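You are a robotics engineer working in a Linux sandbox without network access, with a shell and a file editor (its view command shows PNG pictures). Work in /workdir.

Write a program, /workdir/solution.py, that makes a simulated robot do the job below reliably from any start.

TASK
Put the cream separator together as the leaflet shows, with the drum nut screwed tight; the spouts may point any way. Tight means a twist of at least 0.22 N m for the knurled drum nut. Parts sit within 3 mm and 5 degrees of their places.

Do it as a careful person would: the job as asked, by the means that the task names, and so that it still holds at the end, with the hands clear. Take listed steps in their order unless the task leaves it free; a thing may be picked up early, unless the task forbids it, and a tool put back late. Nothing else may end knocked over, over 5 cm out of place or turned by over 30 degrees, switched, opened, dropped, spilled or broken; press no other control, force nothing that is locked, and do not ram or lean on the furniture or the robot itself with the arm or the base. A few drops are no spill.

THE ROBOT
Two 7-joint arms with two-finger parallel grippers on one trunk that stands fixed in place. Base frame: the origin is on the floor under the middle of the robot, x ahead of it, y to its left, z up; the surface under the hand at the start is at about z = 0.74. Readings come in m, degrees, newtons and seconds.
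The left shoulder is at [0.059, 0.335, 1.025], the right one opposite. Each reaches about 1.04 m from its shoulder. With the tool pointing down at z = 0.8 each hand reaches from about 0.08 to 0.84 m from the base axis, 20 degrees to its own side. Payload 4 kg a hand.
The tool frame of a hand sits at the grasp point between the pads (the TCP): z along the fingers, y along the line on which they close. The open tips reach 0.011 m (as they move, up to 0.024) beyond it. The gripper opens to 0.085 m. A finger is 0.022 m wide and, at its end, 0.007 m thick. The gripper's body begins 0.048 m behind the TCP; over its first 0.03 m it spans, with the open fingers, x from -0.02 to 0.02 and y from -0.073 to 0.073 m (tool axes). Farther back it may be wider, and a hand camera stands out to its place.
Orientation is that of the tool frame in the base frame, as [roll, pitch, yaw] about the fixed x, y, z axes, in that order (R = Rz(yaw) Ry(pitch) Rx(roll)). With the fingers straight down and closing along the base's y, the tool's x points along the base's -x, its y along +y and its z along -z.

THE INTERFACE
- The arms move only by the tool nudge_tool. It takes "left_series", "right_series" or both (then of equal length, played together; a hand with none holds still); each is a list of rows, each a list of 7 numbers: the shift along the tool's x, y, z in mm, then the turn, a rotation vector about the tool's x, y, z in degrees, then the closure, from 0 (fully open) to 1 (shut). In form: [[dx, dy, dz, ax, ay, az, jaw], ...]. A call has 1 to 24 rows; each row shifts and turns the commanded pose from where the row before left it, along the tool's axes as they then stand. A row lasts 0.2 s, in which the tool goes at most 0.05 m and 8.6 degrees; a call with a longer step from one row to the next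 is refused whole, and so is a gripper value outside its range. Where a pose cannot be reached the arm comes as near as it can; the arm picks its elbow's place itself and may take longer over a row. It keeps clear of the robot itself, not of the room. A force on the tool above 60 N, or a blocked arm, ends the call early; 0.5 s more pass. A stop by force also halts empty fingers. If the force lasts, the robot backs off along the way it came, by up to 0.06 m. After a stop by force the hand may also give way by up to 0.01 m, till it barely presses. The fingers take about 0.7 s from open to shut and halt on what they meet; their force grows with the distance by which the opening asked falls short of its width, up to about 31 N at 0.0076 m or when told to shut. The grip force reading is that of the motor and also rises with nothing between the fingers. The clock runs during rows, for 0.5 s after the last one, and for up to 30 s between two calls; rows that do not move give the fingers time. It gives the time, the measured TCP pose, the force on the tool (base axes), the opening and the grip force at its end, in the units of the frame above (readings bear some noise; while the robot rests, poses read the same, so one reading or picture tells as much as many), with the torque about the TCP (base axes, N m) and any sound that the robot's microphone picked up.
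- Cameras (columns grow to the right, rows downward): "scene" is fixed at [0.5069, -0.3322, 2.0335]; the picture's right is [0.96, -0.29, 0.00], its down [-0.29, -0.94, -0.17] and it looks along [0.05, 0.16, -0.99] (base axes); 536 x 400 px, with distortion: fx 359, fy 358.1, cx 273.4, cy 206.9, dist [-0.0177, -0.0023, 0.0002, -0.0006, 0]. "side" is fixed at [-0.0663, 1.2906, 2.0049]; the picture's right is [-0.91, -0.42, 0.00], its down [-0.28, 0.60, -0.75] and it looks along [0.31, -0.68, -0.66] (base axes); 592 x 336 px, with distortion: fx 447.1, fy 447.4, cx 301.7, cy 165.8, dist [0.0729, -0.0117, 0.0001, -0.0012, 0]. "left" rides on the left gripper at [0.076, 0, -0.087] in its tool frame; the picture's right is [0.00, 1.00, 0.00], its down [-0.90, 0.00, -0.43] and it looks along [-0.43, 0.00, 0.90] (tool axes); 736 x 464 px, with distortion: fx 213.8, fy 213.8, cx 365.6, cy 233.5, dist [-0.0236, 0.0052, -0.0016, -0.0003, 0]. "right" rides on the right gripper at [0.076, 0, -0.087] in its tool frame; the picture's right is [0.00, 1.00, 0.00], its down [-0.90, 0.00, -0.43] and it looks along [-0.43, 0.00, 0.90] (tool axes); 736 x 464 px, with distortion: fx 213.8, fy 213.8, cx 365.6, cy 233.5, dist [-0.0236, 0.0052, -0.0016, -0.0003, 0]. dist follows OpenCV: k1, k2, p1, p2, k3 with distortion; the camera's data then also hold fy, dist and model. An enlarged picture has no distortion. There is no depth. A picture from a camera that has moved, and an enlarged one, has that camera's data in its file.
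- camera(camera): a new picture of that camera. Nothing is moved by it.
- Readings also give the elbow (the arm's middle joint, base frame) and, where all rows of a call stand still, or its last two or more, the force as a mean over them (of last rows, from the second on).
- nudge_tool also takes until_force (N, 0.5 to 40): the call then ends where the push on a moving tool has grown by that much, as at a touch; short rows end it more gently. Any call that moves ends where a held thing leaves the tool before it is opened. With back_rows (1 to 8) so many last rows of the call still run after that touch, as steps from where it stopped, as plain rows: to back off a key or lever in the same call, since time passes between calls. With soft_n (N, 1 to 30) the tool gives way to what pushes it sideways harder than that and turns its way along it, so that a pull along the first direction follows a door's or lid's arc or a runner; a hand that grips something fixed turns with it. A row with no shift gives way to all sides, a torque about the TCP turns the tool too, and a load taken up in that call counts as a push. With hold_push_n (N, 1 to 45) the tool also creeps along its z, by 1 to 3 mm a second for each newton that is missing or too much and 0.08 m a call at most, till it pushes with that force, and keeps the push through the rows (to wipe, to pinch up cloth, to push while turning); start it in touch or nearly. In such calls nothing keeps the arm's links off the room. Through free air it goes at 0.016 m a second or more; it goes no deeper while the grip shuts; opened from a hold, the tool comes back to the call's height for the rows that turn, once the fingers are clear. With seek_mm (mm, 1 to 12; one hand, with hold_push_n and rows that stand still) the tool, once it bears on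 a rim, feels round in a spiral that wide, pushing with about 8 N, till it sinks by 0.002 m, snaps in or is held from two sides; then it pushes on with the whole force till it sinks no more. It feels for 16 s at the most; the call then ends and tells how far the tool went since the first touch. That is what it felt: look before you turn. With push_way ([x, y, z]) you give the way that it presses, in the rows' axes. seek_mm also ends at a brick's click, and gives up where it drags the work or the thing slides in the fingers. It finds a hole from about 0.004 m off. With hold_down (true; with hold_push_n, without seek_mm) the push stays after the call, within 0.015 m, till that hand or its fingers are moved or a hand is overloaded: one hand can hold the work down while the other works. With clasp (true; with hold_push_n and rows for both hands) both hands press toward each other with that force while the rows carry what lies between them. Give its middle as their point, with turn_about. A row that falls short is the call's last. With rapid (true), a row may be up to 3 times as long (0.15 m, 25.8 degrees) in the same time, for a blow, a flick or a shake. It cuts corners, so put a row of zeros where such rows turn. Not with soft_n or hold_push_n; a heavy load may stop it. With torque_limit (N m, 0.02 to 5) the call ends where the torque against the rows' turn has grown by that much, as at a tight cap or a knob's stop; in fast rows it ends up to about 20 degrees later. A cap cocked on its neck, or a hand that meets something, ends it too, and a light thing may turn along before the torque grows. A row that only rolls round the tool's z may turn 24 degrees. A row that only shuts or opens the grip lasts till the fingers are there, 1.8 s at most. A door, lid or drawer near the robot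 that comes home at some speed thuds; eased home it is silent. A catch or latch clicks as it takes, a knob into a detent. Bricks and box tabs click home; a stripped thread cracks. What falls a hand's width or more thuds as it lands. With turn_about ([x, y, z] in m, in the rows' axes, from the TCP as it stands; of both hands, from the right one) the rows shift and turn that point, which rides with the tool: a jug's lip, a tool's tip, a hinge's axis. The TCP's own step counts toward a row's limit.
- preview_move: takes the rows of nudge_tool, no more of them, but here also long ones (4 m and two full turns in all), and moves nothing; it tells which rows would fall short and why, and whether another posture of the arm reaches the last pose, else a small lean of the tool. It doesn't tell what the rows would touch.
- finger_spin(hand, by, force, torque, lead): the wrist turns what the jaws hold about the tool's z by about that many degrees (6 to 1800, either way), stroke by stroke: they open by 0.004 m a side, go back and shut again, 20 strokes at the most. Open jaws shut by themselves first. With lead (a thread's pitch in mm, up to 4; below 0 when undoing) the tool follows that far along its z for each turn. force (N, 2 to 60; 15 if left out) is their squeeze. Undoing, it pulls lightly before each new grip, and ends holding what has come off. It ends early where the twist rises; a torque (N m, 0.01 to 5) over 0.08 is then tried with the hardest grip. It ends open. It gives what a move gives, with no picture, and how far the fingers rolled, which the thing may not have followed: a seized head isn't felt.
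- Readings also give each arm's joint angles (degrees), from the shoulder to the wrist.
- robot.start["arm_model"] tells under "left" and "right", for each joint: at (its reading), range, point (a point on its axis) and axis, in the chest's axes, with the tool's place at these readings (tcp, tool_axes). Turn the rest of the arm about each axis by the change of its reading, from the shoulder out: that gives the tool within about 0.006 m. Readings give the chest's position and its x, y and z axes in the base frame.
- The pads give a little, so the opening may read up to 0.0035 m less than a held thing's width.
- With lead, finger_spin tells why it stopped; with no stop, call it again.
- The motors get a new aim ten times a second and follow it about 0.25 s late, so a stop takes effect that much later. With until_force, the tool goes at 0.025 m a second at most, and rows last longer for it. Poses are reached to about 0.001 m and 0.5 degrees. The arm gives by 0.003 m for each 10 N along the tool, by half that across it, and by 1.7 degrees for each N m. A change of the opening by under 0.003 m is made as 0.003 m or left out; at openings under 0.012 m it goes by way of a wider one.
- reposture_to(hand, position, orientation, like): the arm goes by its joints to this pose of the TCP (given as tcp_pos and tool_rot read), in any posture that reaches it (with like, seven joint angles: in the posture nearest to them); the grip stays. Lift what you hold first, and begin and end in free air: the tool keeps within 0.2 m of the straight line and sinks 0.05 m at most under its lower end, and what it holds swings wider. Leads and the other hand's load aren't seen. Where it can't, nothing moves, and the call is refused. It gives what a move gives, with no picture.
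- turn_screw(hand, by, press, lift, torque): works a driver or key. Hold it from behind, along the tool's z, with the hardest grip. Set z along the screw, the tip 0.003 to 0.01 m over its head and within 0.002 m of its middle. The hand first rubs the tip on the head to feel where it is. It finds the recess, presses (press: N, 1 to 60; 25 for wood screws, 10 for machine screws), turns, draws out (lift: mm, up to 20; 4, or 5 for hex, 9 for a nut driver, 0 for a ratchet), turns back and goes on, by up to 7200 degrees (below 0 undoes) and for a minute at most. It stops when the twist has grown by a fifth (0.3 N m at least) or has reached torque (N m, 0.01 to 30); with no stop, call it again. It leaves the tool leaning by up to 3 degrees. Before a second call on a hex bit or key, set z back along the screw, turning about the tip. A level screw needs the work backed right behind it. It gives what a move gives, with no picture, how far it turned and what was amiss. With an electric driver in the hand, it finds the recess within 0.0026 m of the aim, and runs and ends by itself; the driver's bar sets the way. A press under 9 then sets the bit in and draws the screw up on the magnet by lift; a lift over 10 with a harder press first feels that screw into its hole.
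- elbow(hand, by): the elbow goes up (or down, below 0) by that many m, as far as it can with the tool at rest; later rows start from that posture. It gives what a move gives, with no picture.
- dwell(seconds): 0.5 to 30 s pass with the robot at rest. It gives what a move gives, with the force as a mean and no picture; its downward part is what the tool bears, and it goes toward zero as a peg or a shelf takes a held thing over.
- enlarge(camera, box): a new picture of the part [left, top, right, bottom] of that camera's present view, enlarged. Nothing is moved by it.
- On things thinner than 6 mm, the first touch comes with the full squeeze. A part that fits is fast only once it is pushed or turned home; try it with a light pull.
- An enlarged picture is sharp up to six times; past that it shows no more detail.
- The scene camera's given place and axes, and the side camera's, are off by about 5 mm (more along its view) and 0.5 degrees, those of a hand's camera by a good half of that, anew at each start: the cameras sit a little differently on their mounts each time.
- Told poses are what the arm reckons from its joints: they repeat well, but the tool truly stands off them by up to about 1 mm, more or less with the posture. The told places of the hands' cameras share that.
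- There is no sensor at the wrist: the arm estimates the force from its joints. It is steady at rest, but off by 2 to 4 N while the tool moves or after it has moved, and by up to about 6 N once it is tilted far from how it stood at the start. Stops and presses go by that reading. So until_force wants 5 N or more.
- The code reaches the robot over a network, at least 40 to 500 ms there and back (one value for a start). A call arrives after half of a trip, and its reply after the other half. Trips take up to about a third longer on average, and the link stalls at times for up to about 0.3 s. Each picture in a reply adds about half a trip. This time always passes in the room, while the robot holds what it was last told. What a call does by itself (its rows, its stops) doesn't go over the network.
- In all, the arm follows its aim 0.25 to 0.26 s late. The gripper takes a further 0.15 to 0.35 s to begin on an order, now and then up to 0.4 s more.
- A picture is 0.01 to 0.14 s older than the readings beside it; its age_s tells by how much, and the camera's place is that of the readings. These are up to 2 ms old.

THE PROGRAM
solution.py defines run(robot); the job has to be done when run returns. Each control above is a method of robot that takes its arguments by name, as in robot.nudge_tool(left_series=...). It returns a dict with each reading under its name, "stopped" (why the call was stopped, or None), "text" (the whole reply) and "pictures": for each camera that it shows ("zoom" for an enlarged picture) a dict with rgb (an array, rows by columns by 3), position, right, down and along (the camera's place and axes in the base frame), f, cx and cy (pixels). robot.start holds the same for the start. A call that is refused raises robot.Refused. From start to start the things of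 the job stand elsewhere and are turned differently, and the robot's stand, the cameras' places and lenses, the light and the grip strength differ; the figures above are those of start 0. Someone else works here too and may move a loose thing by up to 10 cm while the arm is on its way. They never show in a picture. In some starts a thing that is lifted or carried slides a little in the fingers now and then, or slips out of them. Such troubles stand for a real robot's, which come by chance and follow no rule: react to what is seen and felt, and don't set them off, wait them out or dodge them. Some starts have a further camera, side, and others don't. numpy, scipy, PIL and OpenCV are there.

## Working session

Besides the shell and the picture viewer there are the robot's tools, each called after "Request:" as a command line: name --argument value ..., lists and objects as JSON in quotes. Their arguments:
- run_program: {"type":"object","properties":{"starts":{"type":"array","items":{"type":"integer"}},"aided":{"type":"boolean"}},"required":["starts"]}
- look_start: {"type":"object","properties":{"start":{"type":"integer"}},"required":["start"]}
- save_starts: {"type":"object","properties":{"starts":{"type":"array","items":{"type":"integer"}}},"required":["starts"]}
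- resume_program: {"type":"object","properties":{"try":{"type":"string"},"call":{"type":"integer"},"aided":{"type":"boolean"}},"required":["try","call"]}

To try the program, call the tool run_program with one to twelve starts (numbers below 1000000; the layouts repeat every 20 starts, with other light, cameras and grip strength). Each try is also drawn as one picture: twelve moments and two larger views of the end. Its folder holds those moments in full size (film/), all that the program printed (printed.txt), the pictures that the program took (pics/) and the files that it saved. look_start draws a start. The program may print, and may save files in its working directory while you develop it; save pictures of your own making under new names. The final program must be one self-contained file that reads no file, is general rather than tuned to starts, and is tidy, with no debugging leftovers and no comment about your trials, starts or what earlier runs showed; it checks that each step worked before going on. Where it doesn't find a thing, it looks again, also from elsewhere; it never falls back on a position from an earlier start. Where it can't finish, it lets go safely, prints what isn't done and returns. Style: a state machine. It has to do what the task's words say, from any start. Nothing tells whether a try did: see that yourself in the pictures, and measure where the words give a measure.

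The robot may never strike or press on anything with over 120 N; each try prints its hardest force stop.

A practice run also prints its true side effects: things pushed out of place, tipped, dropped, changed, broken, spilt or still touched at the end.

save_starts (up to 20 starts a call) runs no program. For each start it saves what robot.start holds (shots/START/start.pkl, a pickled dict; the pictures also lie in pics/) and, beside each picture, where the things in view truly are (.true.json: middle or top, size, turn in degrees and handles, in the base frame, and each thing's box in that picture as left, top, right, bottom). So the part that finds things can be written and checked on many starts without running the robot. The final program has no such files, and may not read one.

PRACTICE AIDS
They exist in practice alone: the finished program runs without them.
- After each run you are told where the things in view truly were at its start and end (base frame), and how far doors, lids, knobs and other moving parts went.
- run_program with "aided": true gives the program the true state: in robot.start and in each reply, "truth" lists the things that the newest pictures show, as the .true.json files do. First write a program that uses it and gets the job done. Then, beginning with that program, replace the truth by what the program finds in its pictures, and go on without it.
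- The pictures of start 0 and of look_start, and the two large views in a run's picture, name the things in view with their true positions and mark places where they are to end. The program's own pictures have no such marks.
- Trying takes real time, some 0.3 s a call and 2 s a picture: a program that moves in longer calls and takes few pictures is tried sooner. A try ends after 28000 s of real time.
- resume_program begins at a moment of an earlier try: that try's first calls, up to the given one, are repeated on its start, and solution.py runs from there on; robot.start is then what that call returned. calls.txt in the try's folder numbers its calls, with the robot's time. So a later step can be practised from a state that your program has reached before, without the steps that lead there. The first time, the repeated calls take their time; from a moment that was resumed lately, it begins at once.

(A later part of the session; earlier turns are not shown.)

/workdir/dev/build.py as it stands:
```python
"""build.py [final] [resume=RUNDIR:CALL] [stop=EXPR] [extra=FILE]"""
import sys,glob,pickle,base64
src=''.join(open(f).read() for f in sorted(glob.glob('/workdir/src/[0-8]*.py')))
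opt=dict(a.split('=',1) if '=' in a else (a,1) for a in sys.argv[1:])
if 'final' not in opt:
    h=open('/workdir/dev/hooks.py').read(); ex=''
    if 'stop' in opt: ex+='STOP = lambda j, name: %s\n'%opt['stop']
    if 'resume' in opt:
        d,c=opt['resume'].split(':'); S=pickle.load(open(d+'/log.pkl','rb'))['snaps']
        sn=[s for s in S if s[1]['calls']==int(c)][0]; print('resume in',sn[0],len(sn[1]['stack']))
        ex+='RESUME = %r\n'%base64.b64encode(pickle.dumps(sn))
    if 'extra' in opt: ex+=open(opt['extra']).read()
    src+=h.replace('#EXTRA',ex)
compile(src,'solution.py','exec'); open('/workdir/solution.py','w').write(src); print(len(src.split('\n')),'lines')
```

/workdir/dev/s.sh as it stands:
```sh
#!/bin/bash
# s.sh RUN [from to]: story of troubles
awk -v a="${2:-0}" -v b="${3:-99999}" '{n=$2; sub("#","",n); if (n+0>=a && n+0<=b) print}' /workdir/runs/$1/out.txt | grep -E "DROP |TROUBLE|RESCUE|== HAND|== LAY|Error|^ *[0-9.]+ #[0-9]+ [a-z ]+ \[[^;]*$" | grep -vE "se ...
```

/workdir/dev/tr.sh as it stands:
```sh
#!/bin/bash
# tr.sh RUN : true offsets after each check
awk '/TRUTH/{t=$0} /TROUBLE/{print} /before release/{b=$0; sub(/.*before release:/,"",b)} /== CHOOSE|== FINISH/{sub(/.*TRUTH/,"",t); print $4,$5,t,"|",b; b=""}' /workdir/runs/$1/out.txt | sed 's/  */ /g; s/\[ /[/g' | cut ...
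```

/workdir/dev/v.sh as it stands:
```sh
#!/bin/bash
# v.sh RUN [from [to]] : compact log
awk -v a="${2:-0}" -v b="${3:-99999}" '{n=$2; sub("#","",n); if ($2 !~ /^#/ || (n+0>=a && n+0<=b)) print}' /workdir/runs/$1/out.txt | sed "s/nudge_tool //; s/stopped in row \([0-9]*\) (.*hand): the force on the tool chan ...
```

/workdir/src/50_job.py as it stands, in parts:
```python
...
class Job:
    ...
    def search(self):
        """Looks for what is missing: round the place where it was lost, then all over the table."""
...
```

```bash
cd /workdir && grep -H "see motor" runs/05[03]_*/out.txt | awk '{for(i=1;i<=NF;i++) if($i=="n" && $(i+1)<80) print}' | cut -c1-150; grep -E "==|see " runs/055_start155/out.txt | sed 's/  */ /g; s/\[ /[/g' | cut -c1-120 | awk '/CARRY 16/{p=1} /CHOOSE 17/{p=0} p'; bash dev/tr.sh 055_start155 | cut -c1-170
```

```text
runs/050_start149/out.txt: 127.8 #47    see motor base 1 sup 0.10 n 11 [ -7.37 -15.29   0.29   0.     0.     0.  ]
 844.2 #398 == CARRY 16 
 851.4 #401 see float chamber 1 sup 0.90 n 150 [0.81 0.5 0.12 0.49 -0.3 0.99]
 851.4 #401 see cream spout 16 sup 0.84 n 135 [-0.02 -0.06 -0.44 0. 0. 0. ]
 851.4 #402 see cream spout 16 sup 0.83 n 132 [-0.01 -0.06 -0.27 0. 0. 0. ]
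 854.7 #403 == FIT 16 
 854.7 #404 see float chamber 1 sup 0.92 n 153 [-0.03 0.01 0.14 0.09 -0.01 0.01]
 854.7 #404 see cream spout 16 sup 0.78 n 40 [1.58 1.56 0.11 0. 0. 0. ]
 857.4 #406 see float chamber 1 sup 0.92 n 154 [-0.02 -0.02 0.07 0.04 0.02 -0.01]
 857.4 #406 see cream spout 16 sup 0.72 n 38 [-0.26 1.7 0.04 0. 0. 0. ]
 863.7 #410 == CHECK 16 
 865.3 #412 see cream spout 16 sup 0.69 n 40 [0.25 0.78 0.03 0. 0. 0. ]
 865.3 #412 see float chamber 1 sup 0.89 n 175 [-0.12 -0.12 -0.15 0.08 0.05 0. ]
CHOOSE 14 | 
CHOOSE 15 skim(+0.7 +0.4 862) | motor est-true [0.36 -0.72] | held-seat [0.38 -0.09 0.55] tilt 0.2 hand dir [-1. -0.05]
CHOOSE 16 skim(+0.7 +0.4 862) cream(-0.1 +0.2 888) | motor est-true [0.15 -1.51] | held-seat [0.56 -0.16 0.09] tilt 0.1 hand dir [-0.9 -0.43]
CHOOSE 17 skim(+0.7 +0.4 862) cream(-0.1 +0.2 888) chamber(-1.0 +0.0 932) | motor est-true [-0.07 -1.21] | held-seat [0.07 -0.05 -0.11] tilt 0.1 hand dir [-0.4 -0.92]
CHOOSE 18 skim(+0.7 +0.4 862) cream(-0.1 +0.2 888) chamber(-1.0 +0.0 932) float(-1.0 +0.0 944) | motor est-true [-0.21 -1.37] | held-seat [-0.08 -0.29 2.54] tilt 0.2 hand
CHOOSE 19 skim(+0.7 +0.4 862) cream(-0.1 +0.2 888) chamber(-1.0 +0.0 932) float(-1.0 +0.0 944) hopper(+0.0 +0.0 1010) | motor est-true [-0.15 -1.33] | held-seat [-0.17 -0
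CHOOSE 20 skim(+0.7 +0.4 862) cream(-0.1 +0.2 888) chamber(-1.0 +0.0 932) float(-1.0 +0.0 944) hopper(+0.0 +0.0 1010) tap(+0.0 +0.0 1028) | motor est-true [-0.97 -1. ] | 
FINISH 20 skim(+0.7 +0.4 862) cream(-0.1 +0.2 888) chamber(-1.0 +0.0 932) float(-1.0 +0.0 944) hopper(+0.0 +0.0 1010) tap(+0.0 +0.0 1028) | motor est-true [-0.97 -1. ] | 
```

```bash
cd /workdir && cp -r src backup/src_i && python3 dev/build.py
```

```text
2411 lines
```

Request:
run_program --starts '[164,165,166,167,168,169,170,171,172,173,174,175]'

```text
start 164: the program ran to its end; ended at 984 s after 447 calls; force stops 0; side effects: none; picture: runs/056_start164/film.png
truly, at the start (base frame, m): separator motor base middle [0.58, -0.25, 0.796], turned -90.0 degrees; drum base middle [0.382, -0.082, 0.787], turned -89.0 degrees; brass distributor middle [0.428, -0.19, 0.768], turned 99.0 degrees; cone disc middle [0.513, 0.162, 0.771], turned -88.0 degrees; cone disc middle [0.517, 0.074, 0.771], turned -88.0 degrees; cone disc middle [0.52, -0.014, 0.771], turned -88.0 degrees; cone disc middle [0.601, 0.166, 0.771], turned -88.0 degrees; cone disc middle [0.605, 0.078, 0.771], turned -88.0 degrees; cone disc middle [0.608, -0.01, 0.771], turned -88.0 degrees; cone disc middle [0.689, 0.17, 0.771], turned -88.0 degrees; cone disc middle [0.693, 0.082, 0.771], turned -88.0 degrees; blue parting cone middle [0.696, -0.006, 0.776], turned -88.0 degrees; drum hood middle [0.412, -0.29, 0.774], turned -172.0 degrees; white skim spout middle [0.387, -0.509, 0.756], turned -166.0 degrees; yellow cream spout middle [0.784, -0.369, 0.756], turned 172.0 degrees; float chamber middle [0.578, -0.663, 0.774], turned 84.0 degrees
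truly, at the end (base frame, m): separator motor base middle [0.58, -0.25, 0.796], turned -90.0 degrees; drum base middle [0.58, -0.25, 0.875], turned -94.0 degrees; brass distributor middle [0.58, -0.249, 0.869], turned 89.0 degrees; cone disc middle [0.58, -0.249, 0.875], turned -88.0 degrees; cone disc middle [0.581, -0.249, 0.864], turned -91.0 degrees; cone disc middle [0.581, -0.249, 0.856], turned -89.0 degrees; cone disc middle [0.58, -0.249, 0.871], turned -97.0 degrees; cone disc middle [0.58, -0.249, 0.86], turned -91.0 degrees; cone disc middle [0.581, -0.248, 0.852], turned -90.0 degrees; cone disc middle [0.58, -0.249, 0.879], turned -94.0 degrees; cone disc middle [0.581, -0.249, 0.867], turned -94.0 degrees; blue parting cone middle [0.58, -0.25, 0.888], turned -98.0 degrees; drum hood middle [0.581, -0.249, 0.875], turned -178.0 degrees; white skim spout middle [0.597, -0.224, 0.862], turned 146.0 degrees; yellow cream spout middle [0.589, -0.229, 0.888], turned 154.0 degrees; float chamber middle [0.58, -0.25, 0.932], turned 85.0 degrees
stack 20 ['#27 the drum base is not where it was', '#326 the right  row 9 (right hand): the held thing left the tool; the comma']

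start 165: the program ran to its end; ended at 876 s after 478 calls; force stops 0; side effects: none; picture: runs/056_start165/film.png
truly, at the start (base frame, m): separator motor base middle [0.65, -0.274, 0.796], turned 88.0 degrees; drum base middle [0.323, -0.083, 0.787], turned -68.0 degrees; brass distributor middle [0.417, -0.194, 0.768], turned 69.0 degrees; cone disc middle [0.301, 0.254, 0.771], turned -98.0 degrees; cone disc middle [0.289, 0.167, 0.771], turned -98.0 degrees; cone disc middle [0.277, 0.079, 0.771], turned -98.0 degrees; cone disc middle [0.388, 0.241, 0.771], turned -98.0 degrees; cone disc middle [0.376, 0.154, 0.771], turned -98.0 degrees; cone disc middle [0.364, 0.067, 0.771], turned -98.0 degrees; cone disc middle [0.476, 0.229, 0.771], turned -98.0 degrees; cone disc middle [0.463, 0.142, 0.771], turned -98.0 degrees; blue parting cone middle [0.451, 0.055, 0.776], turned -98.0 degrees; drum hood middle [0.402, -0.321, 0.774], turned 116.0 degrees; white skim spout middle [0.281, -0.646, 0.756], turned 13.0 degrees; yellow cream spout middle [0.499, -0.472, 0.756], turned 87.0 degrees; float chamber middle [0.516, -0.649, 0.774], turned 16.0 degrees
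truly, at the end (base frame, m): separator motor base middle [0.65, -0.274, 0.796], turned 88.0 degrees; drum base middle [0.65, -0.274, 0.875], turned -96.0 degrees; brass distributor middle [0.651, -0.273, 0.869], turned 60.0 degrees; cone disc middle [0.651, -0.274, 0.879], turned -125.0 degrees; cone disc middle [0.65, -0.273, 0.871], turned -115.0 degrees; cone disc middle [0.651, -0.273, 0.864], turned -118.0 degrees; cone disc middle [0.651, -0.274, 0.875], turned -119.0 degrees; cone disc middle [0.651, -0.273, 0.86], turned -114.0 degrees; cone disc middle [0.651, -0.273, 0.852], turned -114.0 degrees; cone disc middle [0.651, -0.273, 0.867], turned -107.0 degrees; cone disc middle [0.651, -0.273, 0.856], turned -114.0 degrees; blue parting cone middle [0.65, -0.274, 0.888], turned -108.0 degrees; drum hood middle [0.65, -0.275, 0.875], turned 109.0 degrees; white skim spout middle [0.659, -0.302, 0.862], turned 18.0 degrees; yellow cream spout middle [0.674, -0.275, 0.888], turned 86.0 degrees; float chamber middle [0.65, -0.274, 0.932], turned 16.0 degrees
stack 20

start 166: the program ran to its end; ended at 1050 s after 518 calls; force stops 0; side effects: none; picture: runs/056_start166/film.png
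truly, at the start (base frame, m): separator motor base middle [0.707, -0.127, 0.796], turned -175.0 degrees; drum base middle [0.427, -0.06, 0.787], turned -73.0 degrees; brass distributor middle [0.317, -0.079, 0.768], turned -115.0 degrees; cone disc middle [0.327, 0.351, 0.771], turned -83.0 degrees; cone disc middle [0.338, 0.264, 0.771], turned -83.0 degrees; cone disc middle [0.348, 0.177, 0.771], turned -83.0 degrees; cone disc middle [0.415, 0.362, 0.771], turned -83.0 degrees; cone disc middle [0.425, 0.274, 0.771], turned -83.0 degrees; cone disc middle [0.435, 0.187, 0.771], turned -83.0 degrees; cone disc middle [0.502, 0.372, 0.771], turned -83.0 degrees; cone disc middle [0.512, 0.285, 0.771], turned -83.0 degrees; blue parting cone middle [0.523, 0.197, 0.776], turned -83.0 degrees; drum hood middle [0.427, -0.205, 0.774], turned 171.0 degrees; white skim spout middle [0.37, -0.468, 0.756], turned -177.0 degrees; yellow cream spout middle [0.582, -0.341, 0.756], turned 85.0 degrees; float chamber middle [0.534, -0.541, 0.774], turned 91.0 degrees
truly, at the end (base frame, m): separator motor base middle [0.707, -0.127, 0.796], turned -175.0 degrees; drum base middle [0.707, -0.127, 0.875], turned -89.0 degrees; brass distributor middle [0.707, -0.128, 0.869], turned -69.0 degrees; cone disc middle [0.707, -0.127, 0.879], turned -101.0 degrees; cone disc middle [0.707, -0.128, 0.867], turned -103.0 degrees; cone disc middle [0.707, -0.128, 0.86], turned 176.0 degrees; cone disc middle [0.706, -0.127, 0.875], turned -110.0 degrees; cone disc middle [0.707, -0.128, 0.864], turned -100.0 degrees; cone disc middle [0.707, -0.127, 0.852], turned -92.0 degrees; cone disc middle [0.707, -0.128, 0.871], turned -88.0 degrees; cone disc middle [0.707, -0.128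, 0.856], turned -108.0 degrees; blue parting cone middle [0.707, -0.127, 0.888], turned -85.0 degrees; drum hood middle [0.707, -0.127, 0.875], turned -121.0 degrees; white skim spout middle [0.682, -0.145, 0.862], turned -56.0 degrees; yellow cream spout middle [0.729, -0.13, 0.888], turned 83.0 degrees; float chamber middle [0.707, -0.127, 0.932], turned 122.0 degrees
stack 20 ['#113 the right  row 18 (right hand): the held thing left the tool; the comm', '#285 the right  row 6 (right hand): the held thing left the tool; the comma', '#429 the float chamber is not where it was']

start 167: the program ran to its end; ended at 955 s after 461 calls; force stops 0; side effects: none; picture: runs/056_start167/film.png
truly, at the start (base frame, m): separator motor base middle [0.503, -0.212, 0.796], turned 175.0 degrees; drum base middle [0.419, -0.02, 0.787], turned -99.0 degrees; brass distributor middle [0.321, -0.163, 0.768], turned -146.0 degrees; cone disc middle [0.465, 0.303, 0.771], turned -101.0 degrees; cone disc middle [0.448, 0.216, 0.771], turned -101.0 degrees; cone disc middle [0.431, 0.13, 0.771], turned -101.0 degrees; cone disc middle [0.551, 0.286, 0.771], turned -101.0 degrees; cone disc middle [0.534, 0.2, 0.771], turned -101.0 degrees; cone disc middle [0.518, 0.113, 0.771], turned -101.0 degrees; cone disc middle [0.637, 0.27, 0.771], turned -101.0 degrees; cone disc middle [0.621, 0.183, 0.771], turned -101.0 degrees; blue parting cone middle [0.604, 0.097, 0.776], turned -101.0 degrees; drum hood middle [0.322, -0.29, 0.774], turned -78.0 degrees; white skim spout middle [0.354, -0.505, 0.756], turned 37.0 degrees; yellow cream spout middle [0.575, -0.418, 0.756], turned 94.0 degrees; float chamber middle [0.556, -0.602, 0.774], turned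 -88.0 degrees
truly, at the end (base frame, m): separator motor base middle [0.503, -0.212, 0.796], turned 175.0 degrees; drum base middle [0.503, -0.212, 0.875], turned -99.0 degrees; brass distributor middle [0.503, -0.212, 0.869], turned -147.0 degrees; cone disc middle [0.502, -0.212, 0.879], turned -60.0 degrees; cone disc middle [0.503, -0.212, 0.867], turned -102.0 degrees; cone disc middle [0.503, -0.212, 0.856], turned -101.0 degrees; cone disc middle [0.503, -0.212, 0.875], turned -104.0 degrees; cone disc middle [0.503, -0.212, 0.864], turned -99.0 degrees; cone disc middle [0.504, -0.213, 0.852], turned -106.0 degrees; cone disc middle [0.502, -0.212, 0.871], turned -121.0 degrees; cone disc middle [0.503, -0.212, 0.86], turned -111.0 degrees; blue parting cone middle [0.503, -0.213, 0.888], turned -113.0 degrees; drum hood middle [0.504, -0.212, 0.875], turned -69.0 degrees; white skim spout middle [0.53, -0.228, 0.862], turned 62.0 degrees; yellow cream spout middle [0.526, -0.205, 0.888], turned 109.0 degrees; float chamber middle [0.504, -0.212, 0.932], turned -89.0 degrees
stack 20 ['#218 the drum nut is not where it was']

start 168: the program ran to its end; ended at 1526 s after 561 calls; force stops 0; side effects: none; picture: runs/056_start168/film.png
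truly, at the start (base frame, m): separator motor base middle [0.501, -0.173, 0.796], turned -75.0 degrees; drum base middle [0.325, 0.036, 0.787], turned -74.0 degrees; brass distributor middle [0.259, -0.08, 0.768], turned 40.0 degrees; cone disc middle [0.359, 0.361, 0.771], turned -101.0 degrees; cone disc middle [0.342, 0.274, 0.771], turned -101.0 degrees; cone disc middle [0.326, 0.188, 0.771], turned -101.0 degrees; cone disc middle [0.446, 0.344, 0.771], turned -101.0 degrees; cone disc middle [0.429, 0.258, 0.771], turned -101.0 degrees; cone disc middle [0.412, 0.171, 0.771], turned -101.0 degrees; cone disc middle [0.532, 0.327, 0.771], turned -101.0 degrees; cone disc middle [0.515, 0.241, 0.771], turned -101.0 degrees; blue parting cone middle [0.498, 0.154, 0.776], turned -101.0 degrees; drum hood middle [0.321, -0.233, 0.774], turned 128.0 degrees; white skim spout middle [0.323, -0.453, 0.756], turned -5.0 degrees; yellow cream spout middle [0.743, -0.229, 0.756], turned 96.0 degrees; float chamber middle [0.503, -0.479, 0.774], turned 103.0 degrees
truly, at the end (base frame, m): separator motor base middle [0.501, -0.173, 0.796], turned -75.0 degrees; drum base middle [0.5, -0.172, 0.875], turned -74.0 degrees; brass distributor middle [0.5, -0.173, 0.869], turned 39.0 degrees; cone disc middle [0.5, -0.173, 0.879], turned 39.0 degrees; cone disc middle [0.501, -0.172, 0.867], turned -106.0 degrees; cone disc middle [0.501, -0.173, 0.856], turned -98.0 degrees; cone disc middle [0.5, -0.173, 0.875], turned -105.0 degrees; cone disc middle [0.5, -0.173, 0.864], turned -115.0 degrees; cone disc middle [0.501, -0.173, 0.852], turned -97.0 degrees; cone disc middle [0.501, -0.173, 0.871], turned -111.0 degrees; cone disc middle [0.5, -0.173, 0.86], turned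 -109.0 degrees; blue parting cone middle [0.5, -0.172, 0.888], turned -100.0 degrees; drum hood middle [0.5, -0.173, 0.875], turned 127.0 degrees; white skim spout middle [0.323, -0.453, 0.756], turned -5.0 degrees; yellow cream spout middle [0.743, -0.229, 0.756], turned 96.0 degrees; float chamber middle [0.503, -0.479, 0.774], turned 103.0 degrees
Not put together: drum nut, skim spout, cream spout, float chamber, float, bowl, tap. Last trouble: no hand can bring the drum nut to its place.
stack 13 ['#27 the drum base is not where it was', '#185 the right  row 24 (right hand): the held thing left the tool; the comm', '#280 the left  row 6 (left hand): the held thing left the tool; the command', '#296 the right  row 8 (right hand): the held thing left the tool; the comma', '#303 no hand can bring the drum nut to its place', '#307 no hand can bring the drum nut to its place', '#382 the drum nut is not to be found', '#387 no hand can bring the drum nut to its place', '#391 no hand can bring the drum nut to its place', '#452 the drum nut is not where it was', '#543 the drum nut is not to be found', '#552 no hand can bring the drum nut to its place']

start 169: the program ran to its end; ended at 897 s after 476 calls; force stops 0; side effects: none; picture: runs/056_start169/film.png
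truly, at the start (base frame, m): separator motor base middle [0.536, -0.186, 0.796], turned -179.0 degrees; drum base middle [0.431, -0.027, 0.787], turned 166.0 degrees; brass distributor middle [0.296, -0.093, 0.768], turned -121.0 degrees; cone disc middle [0.36, 0.339, 0.771], turned -97.0 degrees; cone disc middle [0.349, 0.251, 0.771], turned -97.0 degrees; cone disc middle [0.339, 0.164, 0.771], turned -97.0 degrees; cone disc middle [0.447, 0.329, 0.771], turned -97.0 degrees; cone disc middle [0.437, 0.241, 0.771], turned -97.0 degrees; cone disc middle [0.427, 0.154, 0.771], turned -97.0 degrees; cone disc middle [0.535, 0.318, 0.771], turned -97.0 degrees; cone disc middle [0.524, 0.231, 0.771], turned -97.0 degrees; blue parting cone middle [0.514, 0.143, 0.776], turned -97.0 degrees; drum hood middle [0.301, -0.248, 0.774], turned -99.0 degrees; white skim spout middle [0.485, -0.388, 0.756], turned -1.0 degrees; yellow cream spout middle [0.761, -0.195, 0.756], turned -178.0 degrees; float chamber middle [0.523, -0.627, 0.774], turned -4.0 degrees
truly, at the end (base frame, m): separator motor base middle [0.536, -0.186, 0.796], turned -179.0 degrees; drum base middle [0.536, -0.186, 0.875], turned 177.0 degrees; brass distributor middle [0.537, -0.186, 0.869], turned -134.0 degrees; cone disc middle [0.537, -0.185, 0.879], turned -114.0 degrees; cone disc middle [0.537, -0.186, 0.867], turned -110.0 degrees; cone disc middle [0.536, -0.186, 0.856], turned -96.0 degrees; cone disc middle [0.537, -0.186, 0.875], turned -100.0 degrees; cone disc middle [0.537, -0.186, 0.864], turned -113.0 degrees; cone disc middle [0.536, -0.186, 0.852], turned -108.0 degrees; cone disc middle [0.536, -0.186, 0.871], turned -78.0 degrees; cone disc middle [0.537, -0.186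, 0.86], turned -115.0 degrees; blue parting cone middle [0.537, -0.185, 0.888], turned -92.0 degrees; drum hood middle [0.536, -0.185, 0.875], turned -103.0 degrees; white skim spout middle [0.518, -0.209, 0.862], turned -38.0 degrees; yellow cream spout middle [0.533, -0.163, 0.888], turned -171.0 degrees; float chamber middle [0.537, -0.187, 0.932], turned 4.0 degrees
stack 20 ['#130 the right  row 16 (right hand): the held thing left the tool; the comm', '#387 the right  row 4 (right hand): the held thing left the tool; the comma']

start 170: the program ran to its end; ended at 812 s after 437 calls; force stops 0; side effects: none; picture: runs/056_start170/film.png
truly, at the start (base frame, m): separator motor base middle [0.629, -0.207, 0.796], turned -95.0 degrees; drum base middle [0.445, -0.035, 0.787], turned -167.0 degrees; brass distributor middle [0.451, -0.217, 0.768], turned -155.0 degrees; cone disc middle [0.457, 0.245, 0.771], turned -79.0 degrees; cone disc middle [0.474, 0.158, 0.771], turned -79.0 degrees; cone disc middle [0.49, 0.072, 0.771], turned -79.0 degrees; cone disc middle [0.544, 0.261, 0.771], turned -79.0 degrees; cone disc middle [0.56, 0.174, 0.771], turned -79.0 degrees; cone disc middle [0.576, 0.088, 0.771], turned -79.0 degrees; cone disc middle [0.63, 0.277, 0.771], turned -79.0 degrees; cone disc middle [0.647, 0.191, 0.771], turned -79.0 degrees; blue parting cone middle [0.663, 0.104, 0.776], turned -79.0 degrees; drum hood middle [0.696, -0.409, 0.774], turned -69.0 degrees; white skim spout middle [0.462, -0.42, 0.756], turned 0.0 degrees; yellow cream spout middle [0.891, -0.319, 0.756], turned 157.0 degrees; float chamber middle [0.663, -0.639, 0.774], turned 65.0 degrees
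truly, at the end (base frame, m): separator motor base middle [0.629, -0.207, 0.796], turned -95.0 degrees; drum base middle [0.629, -0.207, 0.875], turned 171.0 degrees; brass distributor middle [0.629, -0.207, 0.869], turned -159.0 degrees; cone disc middle [0.629, -0.207, 0.875], turned -104.0 degrees; cone disc middle [0.63, -0.207, 0.864], turned -82.0 degrees; cone disc middle [0.63, -0.208, 0.856], turned -82.0 degrees; cone disc middle [0.629, -0.207, 0.871], turned -95.0 degrees; cone disc middle [0.629, -0.207, 0.86], turned -89.0 degrees; cone disc middle [0.63, -0.207, 0.852], turned -86.0 degrees; cone disc middle [0.63, -0.207, 0.879], turned -83.0 degrees; cone disc middle [0.63, -0.207, 0.867], turned -101.0 degrees; blue parting cone middle [0.63, -0.207, 0.888], turned -90.0 degrees; drum hood middle [0.63, -0.207, 0.875], turned -74.0 degrees; white skim spout middle [0.633, -0.237, 0.862], turned 6.0 degrees; yellow cream spout middle [0.647, -0.192, 0.888], turned 129.0 degrees; float chamber middle [0.629, -0.206, 0.932], turned 65.0 degrees
stack 20

start 171: the program ran to its end; ended at 920 s after 508 calls; force stops 0; side effects: none; picture: runs/056_start171/film.png
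truly, at the start (base frame, m): separator motor base middle [0.572, -0.093, 0.796], turned -89.0 degrees; drum base middle [0.382, 0.051, 0.787], turned 46.0 degrees; brass distributor middle [0.424, -0.057, 0.768], turned -102.0 degrees; cone disc middle [0.437, 0.4, 0.771], turned -107.0 degrees; cone disc middle [0.411, 0.316, 0.771], turned -107.0 degrees; cone disc middle [0.385, 0.232, 0.771], turned -107.0 degrees; cone disc middle [0.521, 0.375, 0.771], turned -107.0 degrees; cone disc middle [0.495, 0.29, 0.771], turned -107.0 degrees; cone disc middle [0.469, 0.206, 0.771], turned -107.0 degrees; cone disc middle [0.605, 0.349, 0.771], turned -107.0 degrees; cone disc middle [0.579, 0.265, 0.771], turned -107.0 degrees; blue parting cone middle [0.553, 0.18, 0.776], turned -107.0 degrees; drum hood middle [0.387, -0.196, 0.774], turned -21.0 degrees; white skim spout middle [0.415, -0.434, 0.756], turned -13.0 degrees; yellow cream spout middle [0.623, -0.3, 0.756], turned 90.0 degrees; float chamber middle [0.583, -0.45, 0.774], turned 95.0 degrees
truly, at the end (base frame, m): separator motor base middle [0.572, -0.093, 0.796], turned -89.0 degrees; drum base middle [0.572, -0.093, 0.875], turned -3.0 degrees; brass distributor middle [0.572, -0.093, 0.869], turned -109.0 degrees; cone disc middle [0.572, -0.092, 0.879], turned -120.0 degrees; cone disc middle [0.572, -0.092, 0.867], turned -133.0 degrees; cone disc middle [0.572, -0.092, 0.86], turned -114.0 degrees; cone disc middle [0.572, -0.092, 0.875], turned -119.0 degrees; cone disc middle [0.571, -0.092, 0.864], turned -117.0 degrees; cone disc middle [0.572, -0.093, 0.852], turned -113.0 degrees; cone disc middle [0.572, -0.092, 0.871], turned -109.0 degrees; cone disc middle [0.571, -0.092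, 0.856], turned -165.0 degrees; blue parting cone middle [0.572, -0.093, 0.888], turned -115.0 degrees; drum hood middle [0.572, -0.093, 0.875], turned -28.0 degrees; white skim spout middle [0.547, -0.111, 0.862], turned -55.0 degrees; yellow cream spout middle [0.579, -0.071, 0.888], turned 164.0 degrees; float chamber middle [0.572, -0.092, 0.932], turned 93.0 degrees
stack 20

start 172: the program ran to its end; ended at 866 s after 437 calls; force stops 0; side effects: none; picture: runs/056_start172/film.png
truly, at the start (base frame, m): separator motor base middle [0.532, -0.275, 0.796], turned 3.0 degrees; drum base middle [0.384, -0.088, 0.787], turned -95.0 degrees; brass distributor middle [0.487, -0.134, 0.768], turned -91.0 degrees; cone disc middle [0.385, 0.191, 0.771], turned -84.0 degrees; cone disc middle [0.394, 0.104, 0.771], turned -84.0 degrees; cone disc middle [0.403, 0.016, 0.771], turned -84.0 degrees; cone disc middle [0.473, 0.2, 0.771], turned -84.0 degrees; cone disc middle [0.481, 0.113, 0.771], turned -84.0 degrees; cone disc middle [0.49, 0.025, 0.771], turned -84.0 degrees; cone disc middle [0.56, 0.209, 0.771], turned -84.0 degrees; cone disc middle [0.569, 0.122, 0.771], turned -84.0 degrees; blue parting cone middle [0.578, 0.034, 0.776], turned -84.0 degrees; drum hood middle [0.38, -0.269, 0.774], turned 98.0 degrees; white skim spout middle [0.398, -0.627, 0.756], turned -32.0 degrees; yellow cream spout middle [0.625, -0.465, 0.756], turned 91.0 degrees; float chamber middle [0.59, -0.643, 0.774], turned -89.0 degrees
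truly, at the end (base frame, m): separator motor base middle [0.532, -0.275, 0.796], turned 3.0 degrees; drum base middle [0.532, -0.275, 0.875], turned -91.0 degrees; brass distributor middle [0.533, -0.275, 0.869], turned -99.0 degrees; cone disc middle [0.532, -0.275, 0.879], turned -91.0 degrees; cone disc middle [0.532, -0.275, 0.867], turned -85.0 degrees; cone disc middle [0.533, -0.275, 0.856], turned -81.0 degrees; cone disc middle [0.533, -0.275, 0.871], turned -86.0 degrees; cone disc middle [0.532, -0.275, 0.86], turned -82.0 degrees; cone disc middle [0.533, -0.275, 0.852], turned -80.0 degrees; cone disc middle [0.533, -0.275, 0.875], turned -112.0 degrees; cone disc middle [0.532, -0.274, 0.864], turned -84.0 degrees; blue parting cone middle [0.533, -0.275, 0.888], turned -89.0 degrees; drum hood middle [0.533, -0.275, 0.875], turned 86.0 degrees; white skim spout middle [0.514, -0.301, 0.862], turned -36.0 degrees; yellow cream spout middle [0.541, -0.254, 0.888], turned 159.0 degrees; float chamber middle [0.532, -0.275, 0.932], turned -90.0 degrees
stack 20 ['#52 the right  row 5 (right hand): the held thing left the tool; the comma']

start 173: the program ran to its end; ended at 1033 s after 542 calls; force stops 0; side effects: cs tap is still touched; picture: runs/056_start173/film.png
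truly, at the start (base frame, m): separator motor base middle [0.535, -0.103, 0.796], turned -89.0 degrees; drum base middle [0.36, 0.055, 0.787], turned -90.0 degrees; brass distributor middle [0.376, -0.039, 0.768], turned 152.0 degrees; cone disc middle [0.364, 0.34, 0.771], turned -95.0 degrees; cone disc middle [0.357, 0.252, 0.771], turned -95.0 degrees; cone disc middle [0.35, 0.165, 0.771], turned -95.0 degrees; cone disc middle [0.452, 0.333, 0.771], turned -95.0 degrees; cone disc middle [0.445, 0.245, 0.771], turned -95.0 degrees; cone disc middle [0.438, 0.158, 0.771], turned -95.0 degrees; cone disc middle [0.54, 0.326, 0.771], turned -95.0 degrees; cone disc middle [0.532, 0.238, 0.771], turned -95.0 degrees; blue parting cone middle [0.525, 0.151, 0.776], turned -95.0 degrees; drum hood middle [0.359, -0.139, 0.774], turned 23.0 degrees; white skim spout middle [0.38, -0.411, 0.756], turned -177.0 degrees; yellow cream spout middle [0.659, -0.271, 0.756], turned 90.0 degrees; float chamber middle [0.531, -0.462, 0.774], turned -89.0 degrees
truly, at the end (base frame, m): separator motor base middle [0.535, -0.103, 0.796], turned -89.0 degrees; drum base middle [0.535, -0.103, 0.875], turned -93.0 degrees; brass distributor middle [0.535, -0.103, 0.869], turned 141.0 degrees; cone disc middle [0.535, -0.102, 0.879], turned 104.0 degrees; cone disc middle [0.535, -0.102, 0.867], turned -96.0 degrees; cone disc middle [0.535, -0.103, 0.856], turned -98.0 degrees; cone disc middle [0.535, -0.103, 0.875], turned -106.0 degrees; cone disc middle [0.535, -0.102, 0.864], turned -101.0 degrees; cone disc middle [0.535, -0.103, 0.852], turned -100.0 degrees; cone disc middle [0.535, -0.103, 0.871], turned -101.0 degrees; cone disc middle [0.535, -0.103, 0.86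], turned -102.0 degrees; blue parting cone middle [0.535, -0.103, 0.888], turned -100.0 degrees; drum hood middle [0.534, -0.102, 0.875], turned 16.0 degrees; white skim spout middle [0.534, -0.074, 0.862], turned -179.0 degrees; yellow cream spout middle [0.558, -0.101, 0.888], turned 96.0 degrees; float chamber middle [0.535, -0.102, 0.932], turned -91.0 degrees
Not put together: tap. Last trouble: it found no way there; nothing moved.
stack 19 ['#176 the right  row 21 (right hand): the held thing left the tool; the comm', '#201 the cone disc lies otherwise than it seemed to', '#451 the tap is not where it was', '#485 it found no way there; nothing moved', '#488 it found no way there; nothing moved', '#492 it found no way there; nothing moved', '#495 it found no way there; nothing moved', '#499 it found no way there; nothing moved', '#502 it found no way there; nothing moved', '#506 it found no way there; nothing moved', '#509 it found no way there; nothing moved', '#513 it found no way there; nothing moved', '#516 it found no way there; nothing moved', '#520 it found no way there; nothing moved', '#523 it found no way there; nothing moved']

start 174: the program ran to its end; ended at 866 s after 445 calls; force stops 0; side effects: none; picture: runs/056_start174/film.png
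truly, at the start (base frame, m): separator motor base middle [0.48, -0.2, 0.796], turned -90.0 degrees; drum base middle [0.287, -0.073, 0.787], turned 11.0 degrees; brass distributor middle [0.38, -0.337, 0.768], turned 52.0 degrees; cone disc middle [0.298, 0.219, 0.771], turned -78.0 degrees; cone disc middle [0.316, 0.133, 0.771], turned -78.0 degrees; cone disc middle [0.335, 0.047, 0.771], turned -78.0 degrees; cone disc middle [0.384, 0.237, 0.771], turned -78.0 degrees; cone disc middle [0.402, 0.151, 0.771], turned -78.0 degrees; cone disc middle [0.421, 0.065, 0.771], turned -78.0 degrees; cone disc middle [0.47, 0.256, 0.771], turned -78.0 degrees; cone disc middle [0.488, 0.169, 0.771], turned -78.0 degrees; blue parting cone middle [0.507, 0.083, 0.776], turned -78.0 degrees; drum hood middle [0.324, -0.217, 0.774], turned 36.0 degrees; white skim spout middle [0.291, -0.545, 0.756], turned -17.0 degrees; yellow cream spout middle [0.53, -0.423, 0.756], turned 98.0 degrees; float chamber middle [0.49, -0.59, 0.774], turned -89.0 degrees
truly, at the end (base frame, m): separator motor base middle [0.48, -0.2, 0.796], turned -90.0 degrees; drum base middle [0.48, -0.2, 0.875], turned -4.0 degrees; brass distributor middle [0.481, -0.2, 0.869], turned 44.0 degrees; cone disc middle [0.481, -0.2, 0.879], turned -93.0 degrees; cone disc middle [0.481, -0.2, 0.867], turned -80.0 degrees; cone disc middle [0.481, -0.2, 0.856], turned -78.0 degrees; cone disc middle [0.48, -0.2, 0.871], turned -100.0 degrees; cone disc middle [0.481, -0.2, 0.86], turned -79.0 degrees; cone disc middle [0.48, -0.2, 0.852], turned -75.0 degrees; cone disc middle [0.481, -0.2, 0.875], turned -83.0 degrees; cone disc middle [0.481, -0.2, 0.864], turned -78.0 degrees; blue parting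 cone middle [0.48, -0.2, 0.888], turned -84.0 degrees; drum hood middle [0.48, -0.2, 0.875], turned 35.0 degrees; white skim spout middle [0.461, -0.223, 0.862], turned -39.0 degrees; yellow cream spout middle [0.503, -0.196, 0.888], turned 99.0 degrees; float chamber middle [0.48, -0.2, 0.932], turned -86.0 degrees
stack 20

start 175: the program ran to its end; ended at 1126 s after 572 calls; force stops 0; side effects: none; picture: runs/056_start175/film.png
truly, at the start (base frame, m): separator motor base middle [0.763, -0.317, 0.796], turned -97.0 degrees; drum base middle [0.28, -0.08, 0.787], turned -78.0 degrees; brass distributor middle [0.417, -0.221, 0.768], turned 85.0 degrees; cone disc middle [0.325, 0.251, 0.771], turned -104.0 degrees; cone disc middle [0.305, 0.166, 0.771], turned -104.0 degrees; cone disc middle [0.284, 0.08, 0.771], turned -104.0 degrees; cone disc middle [0.411, 0.23, 0.771], turned -104.0 degrees; cone disc middle [0.39, 0.145, 0.771], turned -104.0 degrees; cone disc middle [0.369, 0.059, 0.771], turned -104.0 degrees; cone disc middle [0.496, 0.209, 0.771], turned -104.0 degrees; cone disc middle [0.475, 0.124, 0.771], turned -104.0 degrees; blue parting cone middle [0.455, 0.039, 0.776], turned -104.0 degrees; drum hood middle [0.307, -0.192, 0.774], turned -77.0 degrees; white skim spout middle [0.31, -0.537, 0.756], turned -8.0 degrees; yellow cream spout middle [0.506, -0.455, 0.756], turned 88.0 degrees; float chamber middle [0.537, -0.633, 0.774], turned -51.0 degrees
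truly, at the end (base frame, m): separator motor base middle [0.763, -0.317, 0.796], turned -97.0 degrees; drum base middle [0.763, -0.317, 0.875], turned -11.0 degrees; brass distributor middle [0.763, -0.317, 0.869], turned 153.0 degrees; cone disc middle [0.763, -0.318, 0.879], turned -161.0 degrees; cone disc middle [0.763, -0.317, 0.875], turned -131.0 degrees; cone disc middle [0.763, -0.317, 0.867], turned -110.0 degrees; cone disc middle [0.763, -0.317, 0.871], turned -133.0 degrees; cone disc middle [0.764, -0.317, 0.864], turned -140.0 degrees; cone disc middle [0.764, -0.317, 0.856], turned -111.0 degrees; cone disc middle [0.764, -0.318, 0.86], turned -123.0 degrees; cone disc middle [0.764, -0.317, 0.852], turned -122.0 degrees; blue parting cone middle [0.763, -0.317, 0.888], turned -127.0 degrees; drum hood middle [0.763, -0.317, 0.875], turned -63.0 degrees; white skim spout middle [0.793, -0.308, 0.862], turned 110.0 degrees; yellow cream spout middle [0.779, -0.334, 0.888], turned 44.0 degrees; float chamber middle [0.762, -0.318, 0.932], turned -53.0 degrees
stack 20 ['#242 the right  row 6 (right hand): the held thing left the tool; the comma', '#257 the right  row 7 (right hand): the held thing left the tool; the comma', '#266 the drum nut is not where it was', '#503 the right  row 9 (right hand): the held thing left the tool; the comma', '#534 the right  row 9 (right hand): the held thing left the tool; the comma']
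```

```bash
cd /workdir; bash dev/s.sh 056_start168 | cut -c1-150 | sed -n 1,34p; echo; bash dev/v.sh 056_start173 462 490 | grep -v " see " | cut -c1-200
```

```text
#27 TROUBLE 1 the drum base is not where it was
#33 drum base [275 20 741]
#185 TROUBLE 1 the right arm did not get where it was sent: stopped in row 24 (right hand): the held thing lef
#192 cone disc [224 0 757] t180
#192 == TAKE 10 cone disc at [224 -0 756] tilt 180 right cost 6 lean -15 take 65 w57 h0 RESCUE
#204 == HAND_OVER 10 right cost -0 spot [429 202 964] 
#218 == LAY 10 left cost 0 spot [531 327 763. ] 
#280 TROUBLE 1 the left arm did not get where it was sent: stopped in row 6 (left hand): the held thing left t
#287 drum nut [358 -122 740]
#296 TROUBLE 2 the right arm did not get where it was sent: stopped in row 8 (right hand): the held thing left
#303 drum nut [416 -113 758] t88
#303 TROUBLE 3 no hand can bring the drum nut to its place
#307 drum nut [428 -102 758] t92
#307 TROUBLE 4 no hand can bring the drum nut to its place
#382 TROUBLE 7 the drum nut is not to be found
#387 drum nut [427 -102 757] t91
#387 TROUBLE 8 no hand can bring the drum nut to its place
#391 drum nut [416 -113 758] t88
#391 TROUBLE 9 no hand can bring the drum nut to its place
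#448 drum nut [796 -204 799] t73
#448 == TAKE 13 drum nut at [796 -204 799] tilt 73 right cost 9 lean -32 take 105 w34 h8 RESCUE
#452 TROUBLE 10 the drum nut is not where it was
#543 TROUBLE 13 the drum nut is not to be found
#552 drum nut [811 -230 782] t92
#552 TROUBLE 14 no hand can bring the drum nut to its place
#560 drum nut [807 -212 793] t90

 926.7 #463 . r n=3 U8 p=[689.9 -316.5 766.7] f=[-0.4 -0.6 -0.3] w=22.9 j=[5 59 9 63 -9 59 -12] 
 928.1 #465 . r n=1 p=[689.9 -316.6 765.7] f=[-1.1 -0.9 -0.9] w=8.8 j=[5 59 9 63 -9 58 -12] 
 928.1 #465 == LIFT 19 
 930.2 #466 . r n=4 p=[690. -316.6 777.7] f=[-0.5 -1.1 -0.3] w=8.8 j=[5 58 9 62 -9 60 -12] 
 930.2 #466 == LAY 19 right cost 2.4 spot [758.35 -335.63 752.92] tool z [-0. -0. -1.]
 931.5 #467 . r n=3 p=[722. -325.3 782.6] f=[-1. -1.3 1.3] w=8.8 j=[4 63 9 51 -9 67 -12] 
 935.8 #469 . r n=17 U8 p=[725. -326.1 770.5] f=[-0.7 -1.4 5.8] w=8.8 j=[1 72 8 31 -9 84 -11] 
 937.4 #470 . r n=1 p=[724.9 -326. 770.6] f=[-0.3 -1.3 -0.3] w=22.5 j=[1 72 8 31 -9 85 -11] 
 938.4 #471 . r n=2 p=[724.8 -326. 801.9] f=[0.2 -1.3 -0.7] w=22.5 j=[1 71 8 30 -9 88 -11] 
 938.4 #471 == CHOOSE 19 
 938.4 #471 == TAKE 19 tap at [758.35 -335.63 752.92] tilt 93 left cost 1.19 lean 45 take -15 w42 h112 put 80
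 945.4 #472 . r n=20 p=[330.4 -498.8 1131.1] f=[-0.9 -1.5 -0.3] w=22.5 j=[-16 0 17 91 0 89 2] 
 953.3 #473 . l n=24 p=[591.1 -144.1 1152.6] f=[3. -1.8 -1.] w=60.1 j=[-93 -40 -115 74 -14 34 12] 
 959.5 #474 . l n=24 p=[634.1 -310.3 830.4] f=[1.6 -0.9 -0.3] w=60.1 j=[-107 -78 -121 45 -35 34 -26] 
 960.7 #475 . l n=3 p=[640.1 -303.7 795.2] f=[2.1 -1.8 1.4] w=60.1 j=[-109 -81 -120 42 -37 37 -34] 
 963.8 #476 . elbow l n=0 {'by': 0.2} p=[639.8 -303.8 794.9] f=[2.4 -1.5 -0.2] w=60.1 j=[-120 -73 -164 43 28 34 -64] 
 966.4 #478 . l n=5 U8 p=[640.9 -304.5 764.9] f=[1.8 -2.6 1.1] w=60.1 j=[-117 -77 -154 41 15 33 -60] 
 968.3 #480 . l n=1 p=[640.9 -305. 765.3] f=[0.8 -2.1 1.2] w=44.1 j=[-117 -78 -154 40 15 33 -60] 
 968.3 #480 == LIFT 19 
 969.7 #481 . l n=4 p=[641.2 -305. 777.1] f=[1.7 -0.9 -1.8] w=44.1 j=[-117 -76 -154 40 14 34 -60] 
 969.7 #481 == CARRY 19 
 977.2 #482 . l n=24 p=[613.6 -260.1 1173.9] f=[3.7 -0.1 -0.5] w=44.1 j=[-110 -41 -152 59 29 32 -26] 
 982.6 #483 . l n=24 p=[387.2 453.4 1129.7] f=[0.6 -1.8 -0.3] w=44.1 j=[-122 0 -109 93 12 79 0] 
 984.0 #484 . l n=4 p=[333.1 502.2 1129.1] f=[-0.5 -1.9 -0.3] w=44.1 j=[-146 -10 -98 88 -10 91 18] 
 984.8 #485 . l n=1 p=[329.6 500.1 1130.5] f=[0.4 -1.8 -0.3] w=44.1 j=[-142 -8 -97 89 -8 90 15] 
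 984.8 #485 REFUSED reposture_to it found no way there; nothing moved
 984.8 #485 == RECOVER 19 
 984.8 #485 TROUBLE 3 it found no way there; nothing moved
 986.5 #487 . l n=4 p=[329.2 501. 1160.3] f=[-0.5 -1.8 -0.3] w=44.1 j=[-143 -7 -98 84 -8 95 15] 
 986.5 #487 == LIFT 19 
 988.0 #488 . l n=4 p=[329.4 500.8 1172.5] f=[-0.8 -1.4 -1.8] w=44.1 j=[-144 -8 -97 81 -8 97 15] 
 988.0 #488 == CARRY 19 
 988.0 #488 REFUSED reposture_to it found no way there; nothing moved
 988.0 #488 == RECOVER 19 
 988.0 #488 TROUBLE 4 it found no way there; nothing moved
 989.7 #490 . l n=4 p=[329.6 500.5 1202.2] f=[0.2 -2.7 -0.1] w=44.1 j=[-147 -9 -98 75 -10 103 17] 
 989.7 #490 == LIFT 19 
```

```bash
cd /workdir && grep -n "^NUT\|^FLOAT\|^MOTOR" -A3 src/15_shapes.py | cut -c1-160; cat > dev/t54.py <<'E'
"""where flips of the shoulder begin"""
import sys,glob,re,collections,numpy as np
C=collections.Counter()
for f in sorted(sum([glob.glob('/workdir/runs/%s_*/out.txt'%a) for a in sys.argv[1:]],[])):
    last={}
    for l in open(f):
        m=re.search(r'\. (\w+) ([lr]) n=.*p=\[([^]]*)\].*j=\[([^]]*)\]',l)
        if 'REFUSED' in l: C['refused '+f[-20:-8]]+=1
        if not m: continue
        h=m.group(2); p=np.array(m.group(3).split(),float); j=np.array(m.group(4).split(),float)
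        if m.group(1)=='reposture_to': C['repose']+=1
        if h in last and j[1]<-10 and last[h][1][1]>=-10:
            rest=abs(abs(last[h][0][1])-500)<30 and last[h][0][2]>1100 and last[h][0][0]<360
            C['from rest' if rest else 'elsewhere']+=1
            if not rest: print(f[-20:-8],l.split()[1],h,last[h][0].round(),last[h][1][:3],'->',p.round(),j[:3])
        last[h]=p,j
print(C)
E
python3 dev/t54.py 049 050 053 056 | tail -16; bash dev/v.sh 056_start168 292 297 | cut -c1-180; bash dev/v.sh 056_start175 238 242 | cut -c1-180
```

```text
105:MOTOR = Shape("motor base",
106-              [(0, 0), (86, 0), (86, 14), (66, 80), (66, 112), (62, 112), (60, 110), (60, 86),
107-               (20, 86), (20, 90), (6, 90), (6, 98), (0, 98)],
108-              [(66, 112), (60, 110), (20, 90)], paint=(40, 86, "red"))
--
130:NUT = Shape("drum nut", [(10, 0), (17, 0), (17, 16), (8.4, 16), (8.4, 1.7)],
131-            [(16.7, 16), (8.4, 16)], paint=(12.5, 16, "brass"),
132-            low_circles=[(16.7, 0), (10, 0), (8.4, 1.7)], low_flanks=[((16.8, 2), (16.8, 14))])
133-SKIM_SPOUT = spout("skim spout", [(60, 9), (44, 9), (44, 28.4), (40.8, 28.4), (40.8, 6)],
--
142:FLOAT = Shape("float", [(0, 0), (24, 0), (26, 2), (26, 18), (24, 20), (0, 20)],
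143-              [(26, 18), (26, 2)], paint=(14, 20, "orange"), low_flanks=[((26, 4), (26, 16))])
144-BOWL = Shape("bowl",
145-             [(8.2, 0), (58.5, 0), (58.5, 6), (64, 6), (64, 15), (101, 62), (101, 101.3), (96.9, 101.3),
050_start140 #499 l [ 383.  359. 1126.] [80. -9. 62.] -> [ 329.  500. 1128.] [ 60. -12.  79.]
050_start148 #348 r [ 357. -480.  844.] [-23.  26.  -4.] -> [ 249. -424. 1044.] [-27. -13.   0.]
056_start168 #348 r [ 494. -289.  978.] [ 8. 21.  4.] -> [ 224. -361.  980.] [ -2. -16.   7.]
Counter({'repose': 162, 'refused 056_start173': 15, 'elsewhere': 3, 'from rest': 1})
 628.8 #292 . r n=4 U8 p=[360.3 -120.5 767.] f=[-0.8 -1.2 1.5] w=51.1 j=[27 40 -8 112 4 38 -18] 
 628.8 #293 see drum nut 1 sup 0.97 n 59 [0.06 0.01 0.17 0. 0. 0.]
 630.7 #294 . r n=1 p=[360.3 -120.5 767.1] f=[-0.9 -1.1 1.6] w=32.5 j=[27 40 -8 112 4 38 -18] 
 630.7 #294 == LIFT 13 
 632.3 #295 . r n=4 p=[360.5 -120.2 779.3] f=[-1.8 0.8 0.6] w=32.5 j=[27 39 -8 111 4 40 -17] 
 632.3 #295 == CARRY 13 
 634.4 #296 . r n=14 p=[434.1 -116.4 932.] f=[0.3 0.8 1.9] w=0.0 j=[22 26 -9 96 2 62 -12] stopped in row 8 (right hand): the held thing left the tool; the commanded pose is now the
 634.4 #296 == RECOVER 13 
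 634.4 #296 TROUBLE 2 the right arm did not get where it was sent: stopped in row 8 (right hand): the held thing left the tool; the commanded pose is now the measured one
 634.4 #297 see drum nut 1 sup 0.00 n 0 [0. 0. 0. 0. 0. 0.]
 634.4 #297 see drum nut 1 sup 0.00 n 0 [0. 0. 0. 0. 0. 0.]
 634.4 #297 see drum nut 1 sup 0.00 n 0 [0. 0. 0. 0. 0. 0.]
 482.6 #238 see drum nut 1 sup 0.89 n 54 [0.17 -0.02 -0.35 0. 0. 0.]
 483.7 #239 . r n=1 p=[314.3 -393.4 767.5] f=[1.9 -0.4 1.5] w=51.2 j=[-42 35 -24 136 18 18 104] 
 485.2 #240 . r n=1 p=[314.4 -393.4 767.5] f=[1.6 -0.3 1.] w=32.5 j=[-42 35 -24 136 18 18 104] 
 485.2 #240 == LIFT 13 
 486.7 #241 . r n=4 p=[314.7 -394. 780.3] f=[0.6 4. 1.3] w=32.5 j=[-44 33 -26 135 16 20 105] 
 486.7 #241 == CARRY 13 
 488.6 #242 . r n=24 p=[388. -366.2 809.2] f=[0.3 1.5 2.5] w=0.0 j=[-35 32 -27 123 8 31 92] stopped in row 6 (right hand): the held thing left the tool; the commanded pose is now t
 488.6 #242 == RECOVER 13 
 488.6 #242 TROUBLE 1 the right arm did not get where it was sent: stopped in row 6 (right hand): the held thing left the tool; the commanded pose is now the measured one
```

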